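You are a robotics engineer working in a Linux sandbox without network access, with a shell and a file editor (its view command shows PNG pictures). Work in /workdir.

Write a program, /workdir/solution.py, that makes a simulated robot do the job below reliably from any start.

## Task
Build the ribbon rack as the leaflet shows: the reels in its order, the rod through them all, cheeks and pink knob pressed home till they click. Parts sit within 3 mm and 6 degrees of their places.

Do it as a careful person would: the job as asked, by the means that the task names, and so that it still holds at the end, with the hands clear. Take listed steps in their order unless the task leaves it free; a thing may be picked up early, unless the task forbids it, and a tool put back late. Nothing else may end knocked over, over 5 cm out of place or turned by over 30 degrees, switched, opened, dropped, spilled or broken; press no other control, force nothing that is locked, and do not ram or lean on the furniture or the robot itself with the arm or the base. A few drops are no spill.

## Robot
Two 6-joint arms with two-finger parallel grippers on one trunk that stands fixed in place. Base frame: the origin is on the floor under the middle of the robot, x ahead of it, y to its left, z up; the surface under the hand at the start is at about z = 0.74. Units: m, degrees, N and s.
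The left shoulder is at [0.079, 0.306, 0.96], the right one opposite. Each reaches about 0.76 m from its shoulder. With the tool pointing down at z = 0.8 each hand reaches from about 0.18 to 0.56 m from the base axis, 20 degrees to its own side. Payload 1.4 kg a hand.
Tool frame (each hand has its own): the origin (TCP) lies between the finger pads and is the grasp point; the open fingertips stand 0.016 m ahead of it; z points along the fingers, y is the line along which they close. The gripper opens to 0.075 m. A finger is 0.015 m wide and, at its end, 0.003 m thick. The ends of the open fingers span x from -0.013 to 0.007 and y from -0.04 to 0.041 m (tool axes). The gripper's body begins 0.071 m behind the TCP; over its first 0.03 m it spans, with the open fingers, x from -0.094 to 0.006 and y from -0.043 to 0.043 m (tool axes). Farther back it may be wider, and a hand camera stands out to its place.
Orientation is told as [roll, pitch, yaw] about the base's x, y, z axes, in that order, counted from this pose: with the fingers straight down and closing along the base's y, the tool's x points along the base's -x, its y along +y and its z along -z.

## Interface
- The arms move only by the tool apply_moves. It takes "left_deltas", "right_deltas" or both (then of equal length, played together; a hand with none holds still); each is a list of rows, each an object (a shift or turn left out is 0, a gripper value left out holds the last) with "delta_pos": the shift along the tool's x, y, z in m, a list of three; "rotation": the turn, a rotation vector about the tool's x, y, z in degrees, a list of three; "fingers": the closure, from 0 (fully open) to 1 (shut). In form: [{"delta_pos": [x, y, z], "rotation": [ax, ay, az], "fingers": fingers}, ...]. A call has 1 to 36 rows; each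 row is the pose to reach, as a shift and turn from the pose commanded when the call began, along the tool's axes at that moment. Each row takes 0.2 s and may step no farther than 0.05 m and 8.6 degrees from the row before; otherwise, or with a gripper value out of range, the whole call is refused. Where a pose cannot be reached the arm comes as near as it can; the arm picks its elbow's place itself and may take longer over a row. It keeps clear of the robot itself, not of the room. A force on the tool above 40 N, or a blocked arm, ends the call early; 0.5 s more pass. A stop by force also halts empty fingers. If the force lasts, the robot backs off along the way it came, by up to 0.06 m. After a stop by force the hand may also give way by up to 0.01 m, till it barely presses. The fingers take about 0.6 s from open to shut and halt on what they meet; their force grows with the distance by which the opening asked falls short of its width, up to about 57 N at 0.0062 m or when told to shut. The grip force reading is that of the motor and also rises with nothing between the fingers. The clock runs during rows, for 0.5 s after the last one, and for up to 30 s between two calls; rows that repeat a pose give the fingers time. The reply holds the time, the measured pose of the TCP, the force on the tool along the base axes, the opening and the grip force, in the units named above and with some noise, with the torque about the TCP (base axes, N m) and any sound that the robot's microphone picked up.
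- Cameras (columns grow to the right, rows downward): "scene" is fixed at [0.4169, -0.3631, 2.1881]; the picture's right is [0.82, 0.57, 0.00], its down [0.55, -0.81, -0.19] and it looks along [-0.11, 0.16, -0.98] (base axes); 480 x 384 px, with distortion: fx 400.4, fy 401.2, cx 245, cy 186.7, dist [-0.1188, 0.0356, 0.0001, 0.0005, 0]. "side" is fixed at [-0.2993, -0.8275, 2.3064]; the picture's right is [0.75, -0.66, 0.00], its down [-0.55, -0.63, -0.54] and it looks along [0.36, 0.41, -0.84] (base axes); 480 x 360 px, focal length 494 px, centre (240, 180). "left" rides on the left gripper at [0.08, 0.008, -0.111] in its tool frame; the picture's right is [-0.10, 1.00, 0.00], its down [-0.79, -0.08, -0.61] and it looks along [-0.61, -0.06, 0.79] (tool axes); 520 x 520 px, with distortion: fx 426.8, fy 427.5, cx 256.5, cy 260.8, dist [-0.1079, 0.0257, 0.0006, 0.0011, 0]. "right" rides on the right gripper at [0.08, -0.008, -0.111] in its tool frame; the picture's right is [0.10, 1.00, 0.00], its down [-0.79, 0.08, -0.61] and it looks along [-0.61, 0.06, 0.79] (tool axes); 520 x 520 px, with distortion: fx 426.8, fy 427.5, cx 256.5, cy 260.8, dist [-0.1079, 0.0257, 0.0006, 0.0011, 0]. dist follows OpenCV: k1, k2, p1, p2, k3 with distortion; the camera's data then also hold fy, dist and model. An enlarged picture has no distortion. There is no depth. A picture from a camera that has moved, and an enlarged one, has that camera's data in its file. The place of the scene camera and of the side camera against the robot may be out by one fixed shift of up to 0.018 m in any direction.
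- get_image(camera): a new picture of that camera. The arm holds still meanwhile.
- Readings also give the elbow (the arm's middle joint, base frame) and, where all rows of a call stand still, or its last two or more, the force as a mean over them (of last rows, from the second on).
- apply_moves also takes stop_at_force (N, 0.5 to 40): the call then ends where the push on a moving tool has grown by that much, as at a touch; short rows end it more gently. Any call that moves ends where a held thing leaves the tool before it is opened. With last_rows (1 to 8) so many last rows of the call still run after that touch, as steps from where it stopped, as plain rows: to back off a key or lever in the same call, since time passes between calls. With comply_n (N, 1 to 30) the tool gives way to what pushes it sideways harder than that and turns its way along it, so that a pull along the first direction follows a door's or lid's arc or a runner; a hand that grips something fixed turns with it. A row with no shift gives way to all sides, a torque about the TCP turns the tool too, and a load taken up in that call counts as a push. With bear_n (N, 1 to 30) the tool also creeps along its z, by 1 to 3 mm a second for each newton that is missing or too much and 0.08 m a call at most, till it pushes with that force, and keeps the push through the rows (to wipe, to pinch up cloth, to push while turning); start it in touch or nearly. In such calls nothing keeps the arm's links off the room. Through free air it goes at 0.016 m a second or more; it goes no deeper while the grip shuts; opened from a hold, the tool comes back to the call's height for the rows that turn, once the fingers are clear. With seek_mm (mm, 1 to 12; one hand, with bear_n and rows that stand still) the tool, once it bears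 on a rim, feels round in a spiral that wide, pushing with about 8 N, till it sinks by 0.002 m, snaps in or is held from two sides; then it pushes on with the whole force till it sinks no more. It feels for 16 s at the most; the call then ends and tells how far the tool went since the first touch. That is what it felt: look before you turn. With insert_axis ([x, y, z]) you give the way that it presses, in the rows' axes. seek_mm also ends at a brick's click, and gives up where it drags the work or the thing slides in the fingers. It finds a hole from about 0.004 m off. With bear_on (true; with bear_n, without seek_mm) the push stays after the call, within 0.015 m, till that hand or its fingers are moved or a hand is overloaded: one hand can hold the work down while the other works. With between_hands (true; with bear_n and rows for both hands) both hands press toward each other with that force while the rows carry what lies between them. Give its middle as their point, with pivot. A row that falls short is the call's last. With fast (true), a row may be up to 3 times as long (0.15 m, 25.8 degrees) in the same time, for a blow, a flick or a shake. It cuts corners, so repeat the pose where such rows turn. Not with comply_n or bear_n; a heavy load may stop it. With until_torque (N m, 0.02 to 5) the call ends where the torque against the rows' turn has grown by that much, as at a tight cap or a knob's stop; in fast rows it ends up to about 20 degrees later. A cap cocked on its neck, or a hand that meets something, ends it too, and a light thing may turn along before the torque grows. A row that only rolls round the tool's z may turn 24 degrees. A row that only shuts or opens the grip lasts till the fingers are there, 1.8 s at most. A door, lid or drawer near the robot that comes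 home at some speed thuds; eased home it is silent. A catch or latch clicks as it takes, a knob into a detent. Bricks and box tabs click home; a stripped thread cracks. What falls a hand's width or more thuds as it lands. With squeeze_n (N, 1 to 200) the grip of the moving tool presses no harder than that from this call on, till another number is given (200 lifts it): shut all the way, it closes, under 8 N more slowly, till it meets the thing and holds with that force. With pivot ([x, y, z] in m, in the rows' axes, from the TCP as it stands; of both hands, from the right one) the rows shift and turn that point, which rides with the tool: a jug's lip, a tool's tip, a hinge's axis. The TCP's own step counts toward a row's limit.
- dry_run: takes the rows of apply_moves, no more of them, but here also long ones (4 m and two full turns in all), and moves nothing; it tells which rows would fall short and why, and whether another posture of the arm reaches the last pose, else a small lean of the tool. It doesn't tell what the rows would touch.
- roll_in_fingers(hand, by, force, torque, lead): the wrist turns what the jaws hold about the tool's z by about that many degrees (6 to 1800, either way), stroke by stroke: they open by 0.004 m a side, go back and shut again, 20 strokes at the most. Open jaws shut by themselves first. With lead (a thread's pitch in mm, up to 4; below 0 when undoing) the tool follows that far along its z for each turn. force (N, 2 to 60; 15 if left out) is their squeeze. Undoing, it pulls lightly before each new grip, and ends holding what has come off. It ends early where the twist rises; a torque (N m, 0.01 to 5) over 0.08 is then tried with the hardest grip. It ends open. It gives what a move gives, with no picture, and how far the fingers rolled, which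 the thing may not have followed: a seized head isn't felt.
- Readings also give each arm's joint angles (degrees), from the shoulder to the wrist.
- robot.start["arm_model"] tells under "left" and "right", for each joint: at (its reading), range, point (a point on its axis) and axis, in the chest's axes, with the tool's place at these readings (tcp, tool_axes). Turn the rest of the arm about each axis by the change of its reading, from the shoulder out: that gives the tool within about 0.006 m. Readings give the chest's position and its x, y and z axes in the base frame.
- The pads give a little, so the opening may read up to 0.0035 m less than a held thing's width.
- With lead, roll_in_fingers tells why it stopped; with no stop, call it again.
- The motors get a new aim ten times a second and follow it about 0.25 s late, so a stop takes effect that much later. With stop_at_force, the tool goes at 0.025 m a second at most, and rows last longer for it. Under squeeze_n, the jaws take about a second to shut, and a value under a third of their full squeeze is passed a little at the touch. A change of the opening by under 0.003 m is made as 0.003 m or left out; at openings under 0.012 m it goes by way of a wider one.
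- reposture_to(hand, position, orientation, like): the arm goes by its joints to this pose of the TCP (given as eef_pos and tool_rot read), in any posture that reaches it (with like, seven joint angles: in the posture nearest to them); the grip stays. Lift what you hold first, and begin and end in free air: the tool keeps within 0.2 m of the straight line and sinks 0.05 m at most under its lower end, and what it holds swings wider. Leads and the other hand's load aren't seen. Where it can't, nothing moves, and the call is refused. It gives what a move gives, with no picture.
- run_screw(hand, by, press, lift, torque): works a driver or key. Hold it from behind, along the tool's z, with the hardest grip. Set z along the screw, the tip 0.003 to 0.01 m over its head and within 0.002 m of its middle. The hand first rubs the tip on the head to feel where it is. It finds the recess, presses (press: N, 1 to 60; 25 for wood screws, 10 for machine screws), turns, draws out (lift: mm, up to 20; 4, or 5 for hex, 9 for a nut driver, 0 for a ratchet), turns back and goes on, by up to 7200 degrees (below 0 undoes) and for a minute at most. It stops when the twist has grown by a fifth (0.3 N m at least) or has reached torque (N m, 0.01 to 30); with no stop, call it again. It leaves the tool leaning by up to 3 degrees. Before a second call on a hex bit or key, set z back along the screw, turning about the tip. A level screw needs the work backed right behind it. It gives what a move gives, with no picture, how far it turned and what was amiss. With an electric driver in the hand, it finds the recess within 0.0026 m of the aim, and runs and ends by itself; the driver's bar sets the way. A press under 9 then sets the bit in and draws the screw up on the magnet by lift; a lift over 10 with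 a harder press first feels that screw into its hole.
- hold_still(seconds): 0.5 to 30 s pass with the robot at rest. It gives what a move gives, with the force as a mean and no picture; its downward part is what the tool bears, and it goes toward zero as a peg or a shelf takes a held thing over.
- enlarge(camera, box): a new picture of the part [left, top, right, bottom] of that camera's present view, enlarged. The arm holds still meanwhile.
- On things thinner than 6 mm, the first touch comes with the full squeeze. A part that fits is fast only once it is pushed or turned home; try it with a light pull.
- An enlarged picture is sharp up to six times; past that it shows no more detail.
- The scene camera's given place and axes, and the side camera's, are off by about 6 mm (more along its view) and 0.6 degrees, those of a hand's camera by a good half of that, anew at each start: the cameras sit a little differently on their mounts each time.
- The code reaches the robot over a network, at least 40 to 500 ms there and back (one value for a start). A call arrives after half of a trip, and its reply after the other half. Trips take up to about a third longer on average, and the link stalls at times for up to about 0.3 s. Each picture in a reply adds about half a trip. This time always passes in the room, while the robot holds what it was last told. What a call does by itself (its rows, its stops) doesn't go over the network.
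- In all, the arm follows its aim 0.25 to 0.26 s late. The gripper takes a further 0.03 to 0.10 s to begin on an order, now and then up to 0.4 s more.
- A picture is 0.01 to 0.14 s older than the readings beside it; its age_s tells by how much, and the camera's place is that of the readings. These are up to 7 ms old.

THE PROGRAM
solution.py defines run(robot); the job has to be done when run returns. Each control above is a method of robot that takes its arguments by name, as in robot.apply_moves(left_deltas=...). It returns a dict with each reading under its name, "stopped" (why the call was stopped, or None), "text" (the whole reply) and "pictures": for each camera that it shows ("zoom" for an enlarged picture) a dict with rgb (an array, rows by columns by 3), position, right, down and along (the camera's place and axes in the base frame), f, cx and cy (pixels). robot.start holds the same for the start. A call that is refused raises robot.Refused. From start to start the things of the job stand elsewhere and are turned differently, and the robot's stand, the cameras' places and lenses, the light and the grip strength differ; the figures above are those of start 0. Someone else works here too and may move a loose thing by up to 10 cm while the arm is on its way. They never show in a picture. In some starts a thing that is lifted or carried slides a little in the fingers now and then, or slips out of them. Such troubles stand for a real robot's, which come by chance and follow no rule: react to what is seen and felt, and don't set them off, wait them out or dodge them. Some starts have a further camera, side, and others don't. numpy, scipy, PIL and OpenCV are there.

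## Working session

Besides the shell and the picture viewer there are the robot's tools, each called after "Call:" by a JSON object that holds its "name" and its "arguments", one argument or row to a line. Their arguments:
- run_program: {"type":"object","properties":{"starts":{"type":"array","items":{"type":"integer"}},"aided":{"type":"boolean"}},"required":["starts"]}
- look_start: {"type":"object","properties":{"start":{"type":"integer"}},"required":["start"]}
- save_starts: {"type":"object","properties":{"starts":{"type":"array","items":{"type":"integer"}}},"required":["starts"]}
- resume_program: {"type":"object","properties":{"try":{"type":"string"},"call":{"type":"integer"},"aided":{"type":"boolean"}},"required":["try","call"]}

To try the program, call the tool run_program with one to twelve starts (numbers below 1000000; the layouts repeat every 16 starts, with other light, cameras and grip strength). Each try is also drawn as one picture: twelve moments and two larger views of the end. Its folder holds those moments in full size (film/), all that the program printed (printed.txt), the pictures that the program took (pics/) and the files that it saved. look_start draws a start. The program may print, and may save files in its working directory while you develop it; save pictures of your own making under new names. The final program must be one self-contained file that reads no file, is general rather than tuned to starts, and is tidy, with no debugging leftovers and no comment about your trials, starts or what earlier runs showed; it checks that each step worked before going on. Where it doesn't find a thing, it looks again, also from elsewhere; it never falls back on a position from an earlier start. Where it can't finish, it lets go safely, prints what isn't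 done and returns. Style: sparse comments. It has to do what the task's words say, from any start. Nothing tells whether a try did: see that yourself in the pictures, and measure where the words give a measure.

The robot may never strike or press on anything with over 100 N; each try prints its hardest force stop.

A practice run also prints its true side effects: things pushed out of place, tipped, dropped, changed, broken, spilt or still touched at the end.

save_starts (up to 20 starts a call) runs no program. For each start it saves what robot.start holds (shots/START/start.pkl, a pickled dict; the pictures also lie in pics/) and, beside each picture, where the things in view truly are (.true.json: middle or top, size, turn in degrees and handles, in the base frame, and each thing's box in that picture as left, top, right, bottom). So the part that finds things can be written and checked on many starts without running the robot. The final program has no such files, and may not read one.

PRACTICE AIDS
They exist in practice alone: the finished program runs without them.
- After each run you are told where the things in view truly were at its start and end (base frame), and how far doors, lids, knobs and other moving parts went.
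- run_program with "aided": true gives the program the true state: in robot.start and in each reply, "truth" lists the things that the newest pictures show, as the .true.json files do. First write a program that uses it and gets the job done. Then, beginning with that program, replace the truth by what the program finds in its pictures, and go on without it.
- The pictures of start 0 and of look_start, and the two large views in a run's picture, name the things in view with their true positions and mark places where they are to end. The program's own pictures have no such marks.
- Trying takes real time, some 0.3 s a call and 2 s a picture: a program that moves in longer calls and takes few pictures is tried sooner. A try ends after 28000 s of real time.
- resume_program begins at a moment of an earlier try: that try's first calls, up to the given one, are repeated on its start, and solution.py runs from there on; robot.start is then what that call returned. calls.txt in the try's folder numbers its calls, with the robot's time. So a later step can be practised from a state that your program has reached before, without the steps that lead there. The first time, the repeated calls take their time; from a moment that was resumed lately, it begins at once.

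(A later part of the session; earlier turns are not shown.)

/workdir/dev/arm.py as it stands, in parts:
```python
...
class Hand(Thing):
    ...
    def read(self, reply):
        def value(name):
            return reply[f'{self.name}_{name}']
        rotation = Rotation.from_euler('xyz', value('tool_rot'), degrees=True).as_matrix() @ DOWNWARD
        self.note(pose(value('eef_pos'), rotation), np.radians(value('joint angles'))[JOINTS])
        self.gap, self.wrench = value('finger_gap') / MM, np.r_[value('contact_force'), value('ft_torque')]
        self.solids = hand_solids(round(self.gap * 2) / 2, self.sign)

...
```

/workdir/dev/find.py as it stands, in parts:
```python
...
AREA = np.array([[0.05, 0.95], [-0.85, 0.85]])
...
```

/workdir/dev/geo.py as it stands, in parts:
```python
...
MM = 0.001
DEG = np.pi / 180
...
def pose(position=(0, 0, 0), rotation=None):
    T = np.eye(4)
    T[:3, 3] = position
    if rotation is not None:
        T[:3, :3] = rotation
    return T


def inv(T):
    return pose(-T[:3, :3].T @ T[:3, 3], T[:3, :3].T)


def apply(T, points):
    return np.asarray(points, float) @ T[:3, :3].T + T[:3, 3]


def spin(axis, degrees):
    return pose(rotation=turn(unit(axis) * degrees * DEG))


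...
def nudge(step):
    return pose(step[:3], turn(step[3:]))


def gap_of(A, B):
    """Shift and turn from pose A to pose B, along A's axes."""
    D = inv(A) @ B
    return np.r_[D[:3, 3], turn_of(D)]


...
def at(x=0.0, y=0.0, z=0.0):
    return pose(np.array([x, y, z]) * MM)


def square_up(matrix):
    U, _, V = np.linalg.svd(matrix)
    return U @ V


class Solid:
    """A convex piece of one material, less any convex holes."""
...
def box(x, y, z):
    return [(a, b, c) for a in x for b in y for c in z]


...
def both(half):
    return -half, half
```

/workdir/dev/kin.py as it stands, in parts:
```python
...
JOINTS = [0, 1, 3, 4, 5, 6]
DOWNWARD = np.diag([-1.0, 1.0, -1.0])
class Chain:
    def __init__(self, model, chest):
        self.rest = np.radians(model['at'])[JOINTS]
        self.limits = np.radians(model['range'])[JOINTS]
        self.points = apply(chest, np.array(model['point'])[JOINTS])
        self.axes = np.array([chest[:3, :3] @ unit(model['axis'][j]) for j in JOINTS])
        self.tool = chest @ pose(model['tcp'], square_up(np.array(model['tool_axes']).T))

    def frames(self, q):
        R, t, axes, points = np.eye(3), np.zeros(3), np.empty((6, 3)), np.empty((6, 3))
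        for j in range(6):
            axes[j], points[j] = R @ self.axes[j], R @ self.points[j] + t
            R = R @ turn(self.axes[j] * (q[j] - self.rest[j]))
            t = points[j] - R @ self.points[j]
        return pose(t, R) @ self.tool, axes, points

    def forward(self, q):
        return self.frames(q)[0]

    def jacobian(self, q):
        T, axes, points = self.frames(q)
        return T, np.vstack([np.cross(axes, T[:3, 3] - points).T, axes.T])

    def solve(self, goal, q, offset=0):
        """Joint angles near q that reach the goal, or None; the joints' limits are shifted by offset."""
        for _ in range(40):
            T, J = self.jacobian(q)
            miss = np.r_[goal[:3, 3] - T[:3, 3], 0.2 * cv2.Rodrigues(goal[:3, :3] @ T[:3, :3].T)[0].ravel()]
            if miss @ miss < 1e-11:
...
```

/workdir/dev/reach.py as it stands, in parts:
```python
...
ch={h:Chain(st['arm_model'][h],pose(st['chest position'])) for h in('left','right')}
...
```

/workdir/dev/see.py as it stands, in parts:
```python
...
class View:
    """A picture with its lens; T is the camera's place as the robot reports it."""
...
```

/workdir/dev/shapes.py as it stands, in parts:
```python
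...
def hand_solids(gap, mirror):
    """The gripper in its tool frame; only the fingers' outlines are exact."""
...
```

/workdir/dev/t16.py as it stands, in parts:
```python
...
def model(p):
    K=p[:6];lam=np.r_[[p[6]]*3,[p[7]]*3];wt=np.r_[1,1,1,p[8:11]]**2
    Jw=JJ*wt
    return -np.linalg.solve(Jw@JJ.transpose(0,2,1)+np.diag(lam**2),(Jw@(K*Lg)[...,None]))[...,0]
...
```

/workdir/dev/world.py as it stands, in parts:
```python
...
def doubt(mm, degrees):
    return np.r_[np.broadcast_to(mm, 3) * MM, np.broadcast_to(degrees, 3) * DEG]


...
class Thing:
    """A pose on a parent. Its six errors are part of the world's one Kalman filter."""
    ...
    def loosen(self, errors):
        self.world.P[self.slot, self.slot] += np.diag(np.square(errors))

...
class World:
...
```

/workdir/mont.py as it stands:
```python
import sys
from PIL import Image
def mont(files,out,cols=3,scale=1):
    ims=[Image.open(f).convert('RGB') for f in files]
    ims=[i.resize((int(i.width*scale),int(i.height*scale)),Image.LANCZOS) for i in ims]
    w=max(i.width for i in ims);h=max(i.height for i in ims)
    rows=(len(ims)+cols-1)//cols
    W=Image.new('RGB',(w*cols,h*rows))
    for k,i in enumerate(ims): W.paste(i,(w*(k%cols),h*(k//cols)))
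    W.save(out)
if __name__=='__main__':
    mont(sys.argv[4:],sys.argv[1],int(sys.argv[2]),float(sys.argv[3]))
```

```bash
cd /workdir; for d in runs/017*; do echo $d; grep -v '^    ' $d/out.txt | cut -c1-300; done; python3 -c "
import pickle,numpy as np,glob
np.set_printoptions(precision=2,suppress=True,linewidth=200)
D=pickle.load(open('runs/017_start4/data.pkl','rb'))
for i in range(0,len(D),2): print(D[i][0],np.degrees(D[i][2]-D[i][3]),np.degrees(D[i+1][2]-D[i+1][3]))
"
```

```text
runs/017_start12
gap 9.5 [-0.7 -0.2  0.5  0.3  0.1  0. ]
  ! 52 ['the left tool went since the first touch: [0.0002, -0.0005, 0.0]']
1.5 1.5 5 [ 1.7  2.1 14.2 -0.1 -0.1  0.2] -> [ 2.8  1.1 12.5  0.2 -0.7 -0.4] [ 1.9 -1.5  6. ] 113.2 [421.3  20.9]
  ! 60 ['the left tool went since the first touch: [-0.0007, -0.0034, -0.0108]', 'stopped in row 3 (left hand): it sank and bears again, or is held from two sides; the commanded pose is now the measured one']
-2 1 5 [-1.5  1.2 15.6  0.1 -0.1 -0.3] -> [-0.4 -0.9  1.6  1.2 -1.1  0.4] [-0.5 -0.3  2.6] 141.8 [420.5  20.8]
  ! 68 ['the left tool went since the first touch: [0.001, 0.0001, 0.0]']
0 2.5 8 [-0.6  2.2 14.6  0.1  0.1  0.2] -> [ 2.6 -0.3 12.2 -0.5 -1.1 -0.3] [ 1.3  1.  12.9] 169.6 [420.5  21. ]
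  ! 76 ['the left tool went since the first touch: [0.0002, -0.0003, -0.0001]']
2 0 8 [ 1.5  0.6 14.7  0.2  0.1  0. ] -> [ 3.2  0.3 12.3  0.1 -0.9  0.5] [ 1.9 -0.8 10.1] 197.4 [420.1  21.5]
runs/017_start14
gap 9.7 [ 0.5 -0.1 -0.6  0.2  0.1 -0.1]
  ! 52 ['the left tool went since the first touch: [0.0, -0.0004, -0.0001]']
1.5 1.5 5 [ 2.3  0.2 16.3 -0.3 -0.  -0.3] -> [ 1.9 -0.6 12.1 -0.1  0.  -1.5] [ 2.9 -0.5  7.8] 99.7 [463.3  16.8]
  ! 60 ['the left tool went since the first touch: [0.0001, -0.0001, 0.0001]']
-2 1 5 [-3.9  2.3 13.   0.4  0.1 -0.4] -> [-2.3  2.  12.5 -0.1 -0.8  0.6] [ 2.3 -1.3  7.8] 124.7 [463.2  17. ]
  ! 68 ['the left tool went since the first touch: [0.0009, 0.0002, -0.0001]']
0 2.5 8 [ 2.6  0.8 15.9 -0.5 -0.6  0.1] -> [ 5.5 -0.6 11.9 -0.7 -1.  -0.6] [ 0.3  0.7 11.3] 150.3 [463.1  17.1]
  ! 76 ['the left tool went since the first touch: [0.0002, -0.0002, 0.0001]']
2 0 8 [ 0.1  1.  15.8 -0.  -0.  -0.1] -> [ 1.7  1.1 12.6 -0.  -0.7  0.5] [-1.1 -0.9  8.7] 175.3 [463.   17.4]
runs/017_start4
gap 9.6 [ 0.5 -0.2 -0.2  0.  -0.2 -0. ]
  ! 52 ['the left tool went since the first touch: [0.0001, -0.0003, -0.0001]']
1.5 1.5 5 [ 2.9  1.2 16.8 -0.1 -0.2  0.1] -> [ 5.1 -0.4 12.3  0.  -1.8  0.7] [2.2 0.2 7.3] 99.3 [401.9   3.1]
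  ! 60 ['the left tool went since the first touch: [0.0007, 0.0001, -0.0001]']
-2 1 5 [-0.7  1.6 14.7 -0.  -0.4  0.6] -> [ 0.3  0.2  1.5  0.  -0.1  0.3] [-1.1  1.6  6.5] 125.2 [402.1   2.9]
  ! 68 ['the left tool went since the first touch: [0.0019, -0.0008, -0.0016]']
0 2.5 8 [-1.2  3.8 12.5  0.2  0.3  0.3] -> [-0.9  1.1 11.7 -0.5 -2.7 -1.2] [ 3.8  0.7 10.5] 150.1 [401.7   3.3]
  ! 76 ['the left tool went since the first touch: [0.007, 0.0018, -0.0034]']
2 0 8 [ 1.3  0.1 16.1  0.   0.2 -0.4] -> [ 7.7  2.  12.7 -0.8 -0.7  0.7] [-0.6 -0.7 11. ] 175.4 [402.1   3.3]
pre [0.51 1.25 0.72 1.   1.11 0.85] [0.61 0.73 1.05 0.8  1.13 0.95]
ramp [0.56 1.37 0.75 1.15 1.21 0.9 ] [0.6  0.83 0.98 0.85 1.22 0.83]
ramp [0.62 1.43 0.8  1.22 1.24 1.05] [0.7  0.94 0.91 0.9  1.32 0.83]
ramp [0.54 1.57 0.64 1.28 1.3  0.87] [0.66 1.04 0.83 0.9  1.14 0.78]
ramp [0.33 1.21 0.89 1.01 0.98 0.83] [0.77 1.07 0.92 0.78 1.27 0.79]
ramp [0.46 1.24 0.89 1.09 1.13 0.87] [0.73 1.27 0.31 0.99 1.36 0.85]
ramp [0.54 1.4  0.71 1.28 1.17 0.93] [0.46 1.31 0.14 0.96 1.01 0.76]
ramp [0.5  1.37 0.9  1.05 1.27 0.7 ] [0.56 1.35 0.18 0.88 1.14 0.76]
ramp [0.38 1.22 0.87 0.98 0.92 0.85] [0.66 1.47 0.13 0.91 1.24 0.76]
pre [-0.64 -1.58 -1.3  -1.15 -1.18 -0.82] [-0.06 -1.68 -0.97 -1.26 -1.3  -0.39]
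ramp [-0.54 -1.58 -1.5  -0.9  -1.21 -0.79] [-0.06 -1.74 -1.   -1.02 -1.22 -0.23]
ramp [-0.37 -1.94 -0.84 -1.3  -1.09 -0.8 ] [-0.21 -1.98 -0.54 -0.98 -1.09 -0.31]
ramp [-0.3  -1.71 -0.97 -0.99 -0.9  -0.79] [-0.33 -1.88 -0.67 -0.88 -1.32 -0.27]
ramp [-0.37 -1.95 -0.97 -1.16 -1.02 -0.94] [-0.19 -1.66 -0.57 -0.91 -1.09 -0.25]
ramp [-0.59 -2.04 -1.07 -1.36 -1.19 -0.75] [-0.32 -1.86 -0.51 -1.03 -1.35 -0.33]
ramp [-0.51 -1.98 -0.83 -1.32 -1.19 -0.83] [-0.17 -1.34 -0.57 -0.89 -1.09 -0.29]
ramp [-0.45 -1.88 -1.02 -1.33 -0.96 -0.94] [-0.26 -1.26 -0.62 -0.83 -1.23 -0.32]
ramp [-0.67 -1.91 -1.15 -1.39 -1.18 -0.85] [-0.5  -1.53 -0.56 -0.88 -1.48 -0.3 ]
back [-0.32 -1.44 -0.74 -0.88 -0.84 -0.48] [-0.5  -1.53 -0.13 -0.51 -1.49 -0.01]
back [-0.1  -1.04 -0.3  -0.52 -0.43 -0.07] [-0.3  -1.55  0.33 -0.17 -1.18  0.39]
back [ 0.2  -0.61  0.06 -0.13 -0.13  0.33] [-0.13 -1.48  0.62  0.29 -1.08  0.77]
back [ 0.25 -0.24  0.46  0.27  0.16  0.68] [-0.15 -1.43  0.56  0.67 -1.13  0.83]
back [0.3  0.2  0.6  0.66 0.47 0.82] [-0.17 -1.43  0.59  1.   -1.15  0.99]
back [0.36 0.58 0.96 1.   0.84 0.89] [-0.13 -1.4   0.92  1.03 -1.12  0.83]
back [0.25 0.93 1.21 0.69 0.99 0.84] [-0.16 -1.46  0.97  0.78 -1.13  0.47]
back [0.47 1.32 1.09 0.96 1.24 1.13] [-0.12 -1.31  0.65  1.23 -1.1   0.69]
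hold [0.44 1.39 0.89 1.08 1.24 1.1 ] [-0.1  -1.31  0.64  1.14 -1.08  0.6 ]
```

```bash
cd /workdir/dev
python3 -c "
from reach import *
for s in (0,5):
  st=pickle.load(open(f'../shots/{s}/start.pkl','rb'))
  for h in ('left','right'):
    c=Chain(st['arm_model'][h],pose(st['chest position']))
    T,a,p=c.frames(np.radians([0,0,0,0,90,0]))
    np.set_printoptions(precision=4)
    print(h,np.degrees(c.limits).round().tolist());print(np.c_[a,p]);print(T[:3])
"; python3 -c "import mujoco" 
```

```text
left [[-148.0, 173.0], [-88.0, 118.0], [2.0, 175.0], [-88.0, 88.0], [2.0, 178.0], [-118.0, 118.0]]
[[ 0.      0.     -1.      0.06    0.3     0.919 ]
 [-0.0001  1.      0.      0.08    0.3     0.9599]
 [-0.0001  1.     -0.      0.08    0.2999  1.2239]
 [-0.0001  1.      0.      0.0198  0.3     1.4688]
 [-1.     -0.     -0.0002 -0.0197  0.3     1.5429]
 [ 0.0001  0.0001 -1.      0.0198  0.3     1.5782]]
[[ 1.     -0.     -0.0001  0.0638]
 [ 0.      1.     -0.0001  0.3   ]
 [ 0.0001  0.0001  1.      1.7092]]
right [[-148.0, 173.0], [-88.0, 118.0], [2.0, 175.0], [-88.0, 88.0], [2.0, 178.0], [-118.0, 118.0]]
[[ 0.      0.      1.      0.06   -0.3     0.919 ]
 [-0.      1.      0.      0.08   -0.2999  0.9599]
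 [-0.      1.      0.      0.08   -0.3     1.2239]
 [-0.      1.      0.      0.02   -0.3     1.4689]
 [ 1.      0.      0.0002 -0.0195 -0.3     1.5429]
 [-0.0002 -0.      1.      0.02   -0.3     1.5782]]
[[ 1.     -0.0001 -0.0002  0.064 ]
 [ 0.0001  1.     -0.     -0.3   ]
 [ 0.0002  0.      1.      1.7092]]
left [[-148.0, 173.0], [-88.0, 118.0], [2.0, 175.0], [-88.0, 88.0], [2.0, 178.0], [-118.0, 118.0]]
[[ 0.      0.     -1.      0.06    0.3     0.9191]
 [ 0.0001  1.      0.      0.08    0.3     0.96  ]
 [ 0.0001  1.      0.      0.08    0.3     1.2241]
 [ 0.0001  1.      0.      0.0201  0.3     1.4691]
 [-1.      0.0001  0.     -0.0194  0.3     1.543 ]
 [-0.     -0.0001 -1.      0.0201  0.3     1.5783]]
[[ 1.      0.0002  0.      0.0641]
 [-0.0002  1.      0.0001  0.3   ]
 [-0.     -0.0001  1.      1.7093]]
right [[-148.0, 173.0], [-88.0, 118.0], [2.0, 175.0], [-88.0, 88.0], [2.0, 178.0], [-118.0, 118.0]]
[[ 0.      0.      1.      0.06   -0.3     0.9191]
 [-0.0001  1.      0.      0.08   -0.3     0.96  ]
 [-0.0001  1.     -0.      0.08   -0.2999  1.224 ]
 [-0.0001  1.     -0.      0.02   -0.3     1.469 ]
 [ 1.      0.0001 -0.0001 -0.0195 -0.3     1.543 ]
 [-0.     -0.      1.      0.0199 -0.3     1.5783]]
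[[ 1.     -0.      0.      0.064 ]
 [ 0.      1.     -0.     -0.3   ]
 [-0.      0.      1.      1.7093]]
```

```bash
cd /workdir; python3 -c "
import pickle,glob
for f in glob.glob('runs/00[2-6]*/log.pkl'):
    L=pickle.load(open(f,'rb'))
    print(f,[(i,k.get('camera'),k.get('tag')) for i,(n,k,r) in enumerate(L) if r.get('pictures') and i][:14])
"; ls runs/002_start1/pics | head -30
```

```text
runs/005_start4/log.pkl [(2, 'scene', None), (3, 'scene', 'ribbon rack base'), (4, 'scene', 'rack cheek'), (5, 'scene', 'rack rod'), (6, 'scene', 'purple ribbon reel'), (7, 'side', None), (8, 'side', 'ribbon rack base'), (9, 'side', 'rack cheek'), (10, 'side', 'rack rod'), (11, 'side', 'purple ribbon reel'), (13, 'left', 'base'), (14, 'left', 'base'), (16, 'left', 'base'), (17, 'left', 'base')]
runs/006_start5/log.pkl [(3, 'left', 'base'), (4, 'left', 'base'), (6, 'left', 'base'), (7, 'left', 'base'), (9, 'left', 'base'), (10, 'left', 'base'), (12, 'left', 'base'), (13, 'left', 'base'), (15, 'left', 'base'), (16, 'left', 'base'), (18, 'left', 'rack cheek'), (19, 'left', 'rack cheek'), (21, 'left', 'end knob'), (22, 'left', 'end knob')]
000_left.json
000_left.png
000_right.json
000_right.png
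000_scene.json
000_scene.png
000_side.json
000_side.png
001_zoom.json
001_zoom.png
002_zoom.json
002_zoom.png
003_zoom.json
003_zoom.png
004_zoom.json
004_zoom.png
005_zoom.json
005_zoom.png
006_zoom.json
006_zoom.png
```

```bash
cd /workdir; for f in runs/002_start1/pics/*.json; do echo -n "$(basename $f) "; done; python3 mont.py pics/m.png 3 0.8 $(ls runs/002_start1/pics/*zoom.png | head -6)
```

```text
000_left.json 000_right.json 000_scene.json 000_side.json 001_zoom.json 002_zoom.json 003_zoom.json 004_zoom.json 005_zoom.json 006_zoom.json 
```

View /workdir/pics/m.png

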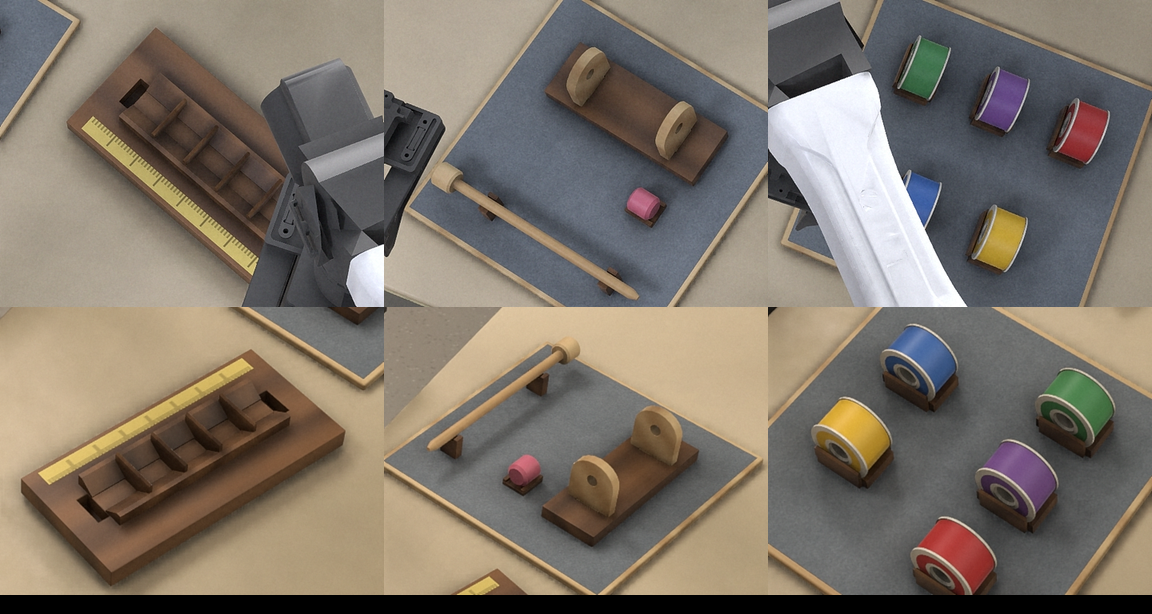

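```bash
cd /workdir/dev; python3 - <<'EOF'
s=open('kin.py').read()
s=s.replace('''        self.tool = chest @ pose(model['tcp'], square_up(np.array(model['tool_axes']).T))
''','''        self.tool = chest @ pose(model['tcp'], square_up(np.array(model['tool_axes']).T))
        tool, axes, points = self.frames(np.radians([0, 0, 0, 0, 90, 0]))
        wrist = np.r_[points[5, :2], points[4, 2]]
        self.wrist = apply(inv(tool), wrist)
        self.senses = np.sign([axes[0, 2], axes[4, 0], axes[5, 2]])
        self.pillar = points[0]
        self.links = np.diff(np.vstack([points[:4], wrist]), axis=0) @ (Z + 1j * X)
''')
s+='''
    def postures(self, goals):
        """Joint angles for many poses at once, elbow up. Out of reach, the elbow comes out straight."""
        wrist = goals[..., :3, :3] @ self.wrist + goals[..., :3, 3] - self.pillar
        heading = np.arctan2(wrist[..., 1], wrist[..., 0])
        c, s = np.cos(heading)[..., None], np.sin(heading)[..., None]
        ahead, aside = c * goals[..., 0, :3] + s * goals[..., 1, :3], c * goals[..., 1, :3] - s * goals[..., 0, :3]
        pitch = np.arctan2(ahead[..., 2], goals[..., 2, 2]) % (2 * np.pi)
        shoulder, upper, fore, last = self.links
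        span = wrist[..., 2] + 1j * np.hypot(wrist[..., 0], wrist[..., 1]) - shoulder - last * np.exp(1j * pitch)
        bend = np.arccos(np.clip((abs(span) ** 2 - abs(upper) ** 2 - abs(fore) ** 2) / abs(2 * upper * fore), -1, 1))
        elbow = bend - np.angle(fore / upper)
        lift = np.angle(span / (upper + fore * np.exp(1j * elbow)))
        return np.stack([self.senses[0] * heading, lift, elbow, pitch - lift - elbow,
                         np.pi / 2 - self.senses[1] * np.arcsin(np.clip(aside[..., 2], -1, 1)),
                         self.senses[2] * np.arctan2(aside[..., 0], aside[..., 1])], -1)
'''
open('kin.py','w').write(s)
EOF
python3 -c "
from reach import *
rng=np.random.default_rng(0)
for h,c in ch.items():
    q=rng.uniform([-1,-.5,.5,-1,.3,-2],[1,1.5,2.3,1.4,2.8,2],(200,6))
    q=q[(q[:,1:4].sum(1)>.3)&(q[:,1:3].sum(1)>.8)&(q[:,1:3].sum(1)<2.8)]
    G=np.array([c.forward(a) for a in q]);print(len(q),np.degrees(np.abs(c.postures(G)-q)).max(0))
"
```

```text
163 [0.005 0.019 0.037 0.024 0.009 0.017]
148 [0.005 0.031 0.067 0.032 0.005 0.018]
```

```bash
cd /workdir/dev; mkdir -p old; cp *.py old/; python3 - <<'EOF'
s=open('kin.py').read()
a=s.index('    def jacobian');b=s.index('    def postures')
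s=s[:a]+'''    def jacobian(self, q):
        T, axes, points = self.frames(q)
        return np.cross(axes, T[:3, 3] - points).T

    def solve(self, goal):
        q = self.postures(goal)
        return 2 * q - self.postures(self.forward(q))

'''+s[b:]
open('kin.py','w').write(s)
EOF
cat > arm.py <<'EOF'


# ---------------------------------------------------------------- moving soft arms

FRICTION = np.radians([0.42, 1.3, 1.05, 1.15, 1.08, 0.75])
STIFFNESS = np.array([80.0, 80, 80, 10, 10, 10])
OPENING = 75


class Setback(Exception):
    """A step that did not work out."""


class Hand(Thing):
    """The true joint angles are q + offset. A moving joint trails its aim by sag + way * FRICTION."""

    def __init__(self, world, side, start):
        self.chain = Chain(start['arm_model'][side], pose(start['chest position']))
        self.sign = 1 if side == 'left' else -1
        self.q = np.radians(start[side + '_joint angles'])[JOINTS]
        self.offset, self.sag, self.way = np.zeros((3, 6))
        self.held = None
        super().__init__(world, side, errors=np.radians([1.3, 1.3, 1.3, 1.8, 1.8, 2.5]))
        self.read(start)
        self.aim = self.q.copy()
        self.mount = inv(self.chain.forward(self.q)) @ View(start['pictures'][side]).T
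        self.camera = Thing(world, side, parent=self, local=self.mount, errors=doubt((2.3, 2.3, 4), 0.22))

    @property
    def T(self):
        return self.chain.forward(self.q + self.offset)

    def motion(self):
        _, axes, points = self.chain.frames(self.q + self.offset)
        M = np.zeros((6, len(self.world.P)))
        M[:, self.slot] = np.vstack([np.cross(points, axes).T, axes.T])
        return M

    def shift(self, step):
        self.offset = self.offset + step

    def note(self, reading):
        q = self.chain.solve(reading)
        self.loosen(0.3 * DEG * np.sqrt(min(1, np.abs(q - self.q).max() / (15 * DEG))) * np.ones(6))
        self.q = q

    def read(self, reply):
        rotation = Rotation.from_euler('xyz', reply[self.name + '_tool_rot'], degrees=True).as_matrix() @ DOWNWARD
        self.note(pose(reply[self.name + '_eef_pos'], rotation))
        self.gap = reply[self.name + '_finger_gap'] / MM
        self.solids = hand_solids(round(self.gap * 2) / 2, self.sign)

    def room(self, q):
        """Degrees left to the nearest limit; the elbow is kept well bent."""
        room = np.minimum(q - self.chain.limits[:, 0], self.chain.limits[:, 1] - q) / DEG
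        return np.minimum(room.min(-1), (q[..., 2] / DEG - 24) / 2)

    def strain(self, goals):
        room = self.room(self.chain.postures(goals) - self.offset)
        return np.where(room > 5, (np.maximum(18 - room, 0) / 8) ** 2, np.inf)

    def nearest(self, goals):
        low, high = self.chain.limits.T + np.radians([[2.5, 2.5, 24, 2.5, 2.5, 2.5], [-2.5] * 6])
        return np.clip(self.chain.postures(goals) - self.offset, low, high)

    def line(self, start, goal, step):
        """Joint readings that lead from the readings start to the goal in a straight line."""
        here = self.chain.forward(start + self.offset)
        gap = gap_of(here, goal)
        count = int(max(np.linalg.norm(gap[:3]) / (step * MM), np.linalg.norm(gap[3:]) / (min(6, 0.6 * step) * DEG))) + 1
        path = self.nearest(np.array([here @ nudge(gap * k / count) for k in range(1, count + 1)]))
        return list(path + start + self.offset - self.chain.postures(here))

    def aims(self, path):
        """Aims that lead each joint along a path by as much as its friction holds it back."""
        way = np.clip((self.aim - self.q - self.sag) / FRICTION, -1, 1)
        path, aims = [self.q] + list(path), []
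        for k in range(1, len(path)):
            ahead = path[min(k + 1, len(path) - 1)] - path[k - 1]
            way = np.where(np.abs(ahead) > 0.1 * DEG, np.sign(ahead), way)
            aims.append(path[k] + self.sag + way * FRICTION)
        self.way = way
        return aims

    def give(self, force):
        """How far the aim must lie beyond the joints for the tool to push with this force."""
        return force @ self.chain.jacobian(self.q + self.offset) / STIFFNESS

    def rows(self, aims):
        origin = self.chain.forward(self.aim)
        gaps = [gap_of(origin, self.chain.forward(aim)) for aim in aims]
        return [{'delta_pos': gap[:3].tolist(), 'rotation': np.degrees(gap[3:]).tolist()} for gap in gaps]

    def stride(self, a, b):
        gap = gap_of(self.chain.forward(a), self.chain.forward(b))
        return max(np.linalg.norm(gap[:3]) / 0.045, np.linalg.norm(gap[3:]) / (7.8 * DEG))


class Rig:
    def __init__(self, robot):
        self.robot, self.world = robot, World()
        self.left, self.right = self.hands = [Hand(self.world, side, robot.start) for side in ('left', 'right')]
        self.fixed = []
        for name in ('scene', 'side'):
            if name in robot.start['pictures']:
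                camera = Thing(self.world, name, local=View(robot.start['pictures'][name]).T, errors=doubt(11, 0.5))
                camera.overview = View(robot.start['pictures'][name], camera)
                self.fixed.append(camera)
        self.clicks = 0

    def picture(self, camera, region=None):
        if region is None:
            view = View(self.robot.get_image(camera=camera.name)['pictures'][camera.name], camera)
        else:
            view = View(self.robot.enlarge(camera=camera.name, box=[int(b) for b in region])['pictures']['zoom'], camera)
        if camera.parent:
            camera.parent.note(view.T @ inv(camera.parent.mount))
        return view

    def play(self, plans, rest=3, gap=None):
        """Plays lists of joint aims, one for each hand; gap is the opening to ask of their fingers."""
        count = max(len(aims) for aims in plans.values())
        plans = {hand: [hand.aim] + list(aims) + [aims[-1]] * (count - len(aims) + rest) for hand, aims in plans.items()}
        rows = {hand: [] for hand in plans}
        for k in range(count + rest):
            parts = int(max(hand.stride(*aims[k:k + 2]) for hand, aims in plans.items())) + 1
            for hand, aims in plans.items():
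                rows[hand] += list(np.linspace(aims[k], aims[k + 1], parts + 1)[1:])
        fingers = {} if gap is None else {'fingers': float(np.clip(1 - gap / OPENING, 0, 1))}
        for first in range(0, max(map(len, rows.values())), 36):
            deltas = {}
            for hand, aims in rows.items():
                aims = np.clip(aims[first:first + 36], *(hand.chain.limits + [0.5 * DEG, -0.5 * DEG]).T)
                deltas[hand.name + '_deltas'] = [dict(row, **fingers) for row in hand.rows(aims)]
                hand.aim = aims[-1]
            reply = self.robot.apply_moves(**deltas)
            self.clicks += any(line.startswith('heard') and ('snap' in line or 'click' in line)
                               for line in reply['text'].splitlines())
            for hand in self.hands:
                hand.read(reply)
            if reply['stopped'] or 'out of reach' in reply['text']:
                for hand in plans:
                    self.reset(hand, reply)
                raise Setback(reply['stopped'] or 'a pose was out of reach')

    def reset(self, hand, reply):
        """After a stop the robot's aim is unknown; this sets it to where the hand is."""
        hand.aim = hand.q.copy()
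        try:
            hand.read(self.robot.reposture_to(hand=hand.name, position=list(reply[hand.name + '_eef_pos']),
                                              orientation=list(reply[hand.name + '_tool_rot']),
                                              like=list(reply[hand.name + '_joint angles'])))
        except self.robot.Refused:
            pass

    def follow(self, paths, **options):
        """Takes hands along joint paths through free air, and learns how far they sag."""
        starts = {hand: ([hand.q] + path)[-4:][0] for hand, path in paths.items()}
        self.play({hand: hand.aims(path) for hand, path in paths.items()}, **options)
        for hand, start in starts.items():
            moved = np.abs(hand.q - start) > 0.5 * DEG
            hand.sag += np.where(moved, 0.3, 0) * np.clip(hand.aim - hand.q - hand.sag - hand.way * FRICTION, -DEG, DEG)

    def move(self, hand, goal, step, **options):
        self.follow({hand: hand.line(hand.q, goal, step)}, **options)

    def feed(self, hand, stages, step, **options):
        """Leads a hand through stages of (pose, force to push with), in touch with the work."""
        path, forces = [hand.q], [np.zeros(3)]
        for goal, force in stages:
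            leg = hand.line(path[-1], goal, step)
            path += leg
            forces += list(np.linspace(forces[-1], force, len(leg) + 1)[1:])
        self.play({hand: hand.aims(path[1:]) + hand.give(np.array(forces[1:]))}, **options)

    def relax(self, *hands):
        self.play({hand: np.linspace(hand.aim, hand.q + hand.sag, 4)[1:] for hand in hands}, rest=0)

    def set_gap(self, hand, gap):
        self.play({hand: [hand.aim]}, rest=2, gap=gap)
EOF
cat > room.py <<'EOF'


# ---------------------------------------------------------------- room for the hands

GRID = 1.5 * MM


def cells(points):
    return np.rint((points[..., :2] - AREA[:, 0]) / GRID).astype(np.int32)


def wire(solids, spacing):
    """Points along the edges of solids."""
    return np.concatenate([np.linspace(a, b, int(np.linalg.norm(b - a) / (spacing * MM)) + 2)
                           for solid in solids for a, b in solid.ends])


@lru_cache(maxsize=None)
def hand_points(gap):
    fingers = hand_solids(gap, 1)[:6]
    body = [Solid(box((-100, 12), both(max(54, gap / 2 + 31)), (-95, -58)), 'hand'),
            Solid(box((0, 112), both(28), (-148, -100)), 'hand'), Solid(box((-90, 2), both(46), (-215, -95)), 'hand')]
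    points = np.vstack([wire(fingers[::3], 3), wire(fingers, 9), wire(body, 14)])
    return np.unique(points.round(4), axis=0).astype(np.float32)


class Relief:
    """The height of all that stands on the table. Beyond the work place it rises, for the leaflet."""

    def __init__(self, table, things, outline):
        x, y = np.meshgrid(*(np.arange(*span, GRID) for span in AREA), indexing='ij')
        walls = ConvexHull(outline).equations
        outside = [a * x + b * y + c for a, b, c in walls]
        self.within = np.max(outside, 0) < 0.005
        beyond = np.max([out for out, wall in zip(outside, walls) if wall[0] > 0.7], 0)
        self.top = (table + 1.4 * np.maximum(beyond - 0.03, 0)).astype(np.float32)
        for thing in things:
            for solid in thing.solids:
                corners = np.maximum(cells(apply(thing.T, solid.points)), 0)
                part = tuple(slice(low, high + 1) for low, high in zip(corners.min(0), corners.max(0)))
                a, b, c, d = (solid.planes @ inv(thing.T)).T[..., None, None]
                z = -(a * x[part] + b * y[part] + d) / np.where(np.abs(c) < 1e-6, 1e-6, c)
                top, bottom = np.where(c > -1e-6, z, np.inf).min(0), np.where(c > -1e-6, -np.inf, z).max(0)
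                self.top[part] = np.maximum(self.top[part], np.where(top > bottom, top, 0))
        self.widened = [self.widen(margin) + margin * MM for margin in (1.5, 3, 6)]

    def widen(self, mm, image=None):
        size = 2 * round(mm * MM / GRID) + 1
        return cv2.dilate(self.top if image is None else image, cv2.getStructuringElement(cv2.MORPH_ELLIPSE, (size, size)))

    def index(self, points):
        return tuple(np.moveaxis(np.clip(cells(points), 0, np.array(self.top.shape) - 1), -1, 0))

    def crowding(self, poses, points):
        """The cost of how near these points come to anything, for each pose."""
        points = points @ poses[:, :3, :3].transpose(0, 2, 1).astype(np.float32) + poses[:, None, :3, 3].astype(np.float32)
        index = self.index(points)
        touched = [(points[..., 2] < heights[index]).any(1) for heights in self.widened]
        return np.select(touched, [np.inf, 4, 1], 0)


# ---------------------------------------------------------------- ways to hold a part

def grip(yaw=0, lean=0):
    """Fingers down, turned by yaw and leant away from the camera."""
    return spin(Z, yaw) @ spin(Y, -lean) @ pose(rotation=DOWNWARD)


def fan(middle, yaws, width, depths, leans=range(-180, 180, 5)):
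    """Grips round one closing axis as (pose, width, cost); depths tell what holding further back costs."""
    return [(at(*middle) @ grip(yaw, lean) @ at(z=-depth), width, cost)
            for yaw in yaws for lean in leans for depth, cost in depths.items()]


class Kind:
    """How a part can be held, which turns leave it as it is, and how it lies on a flat top."""

    def __init__(self, grips, spins=(0,), flips=False, rests=()):
        self.grips, self.widths, self.costs = (np.array(column) for column in zip(*grips))
        self.spins = np.array([spin(Y, angle) for angle in spins])
        self.holds = self.spins[:, None] @ self.grips
        self.flips = [(pose(), 0)] + [(spin(Z, 180), 2.5)] * flips
        self.rests = rests


ROUND = range(0, 360, 10)
CHEEK = Kind(fan((0, 0, 6), (0, 180), 9.8, {0: 0, 6: 1}) + fan((0, 0, -9), (90, -90), 48, {0: 1.5, 6: 1.5, 13: 2.5}), flips=True,
             rests=[at(z=4.9) @ spin(X, a) for a in (90, -90)] + [at(z=24) @ spin(Y, a) for a in (90, -90)])
REEL = Kind(fan((0, 0, 0), (90,), 51, {6: 0}), ROUND, flips=True, rests=[at(z=15.1) @ spin(X, a) for a in (90, -90)])
ROD = Kind(fan((0, 0, 0), (90,), 24, {5: 0, 8: 1}), ROUND, rests=[at(z=11.7) @ spin(X, 1.9)])
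KNOB = Kind(fan((0, 0, 0), (90,), 24, {3: 0, 8: 1}), ROUND, rests=[at(z=12)] + [at(z=12) @ spin(X, a) for a in (90, -90)])


def rate(hand, tools, gaps, ways, relief=None):
    """The cost of each tool pose, from which the hand must also be able to go the given ways."""
    lean, slope = -np.arcsin(np.clip(tools[..., 2, 0], -1, 1)) / DEG, np.abs(tools[..., 2, 1])
    cost = np.where((tools[..., 2, 2] < -0.5) & (slope < 0.6), ((lean - 15) / 30) ** 2 + (slope / 0.25) ** 2, np.inf)
    open_ = np.isfinite(cost)
    cost[open_] += np.max([hand.strain(pose(way) @ tools[open_]) for way in [0 * Z] + ways], 0)
    if relief:
        for gap in np.unique(gaps):
            open_ = (cost < cost.min() + 12) & (gaps == gap)
            cost[~open_ & (gaps == gap)] = np.inf
            cost[open_] += relief.crowding(tools[open_], hand_points(float(gap)))
    return cost


def opened(width):
    return np.minimum(width + 20, OPENING)
EOF
```

```text
(no output)
```

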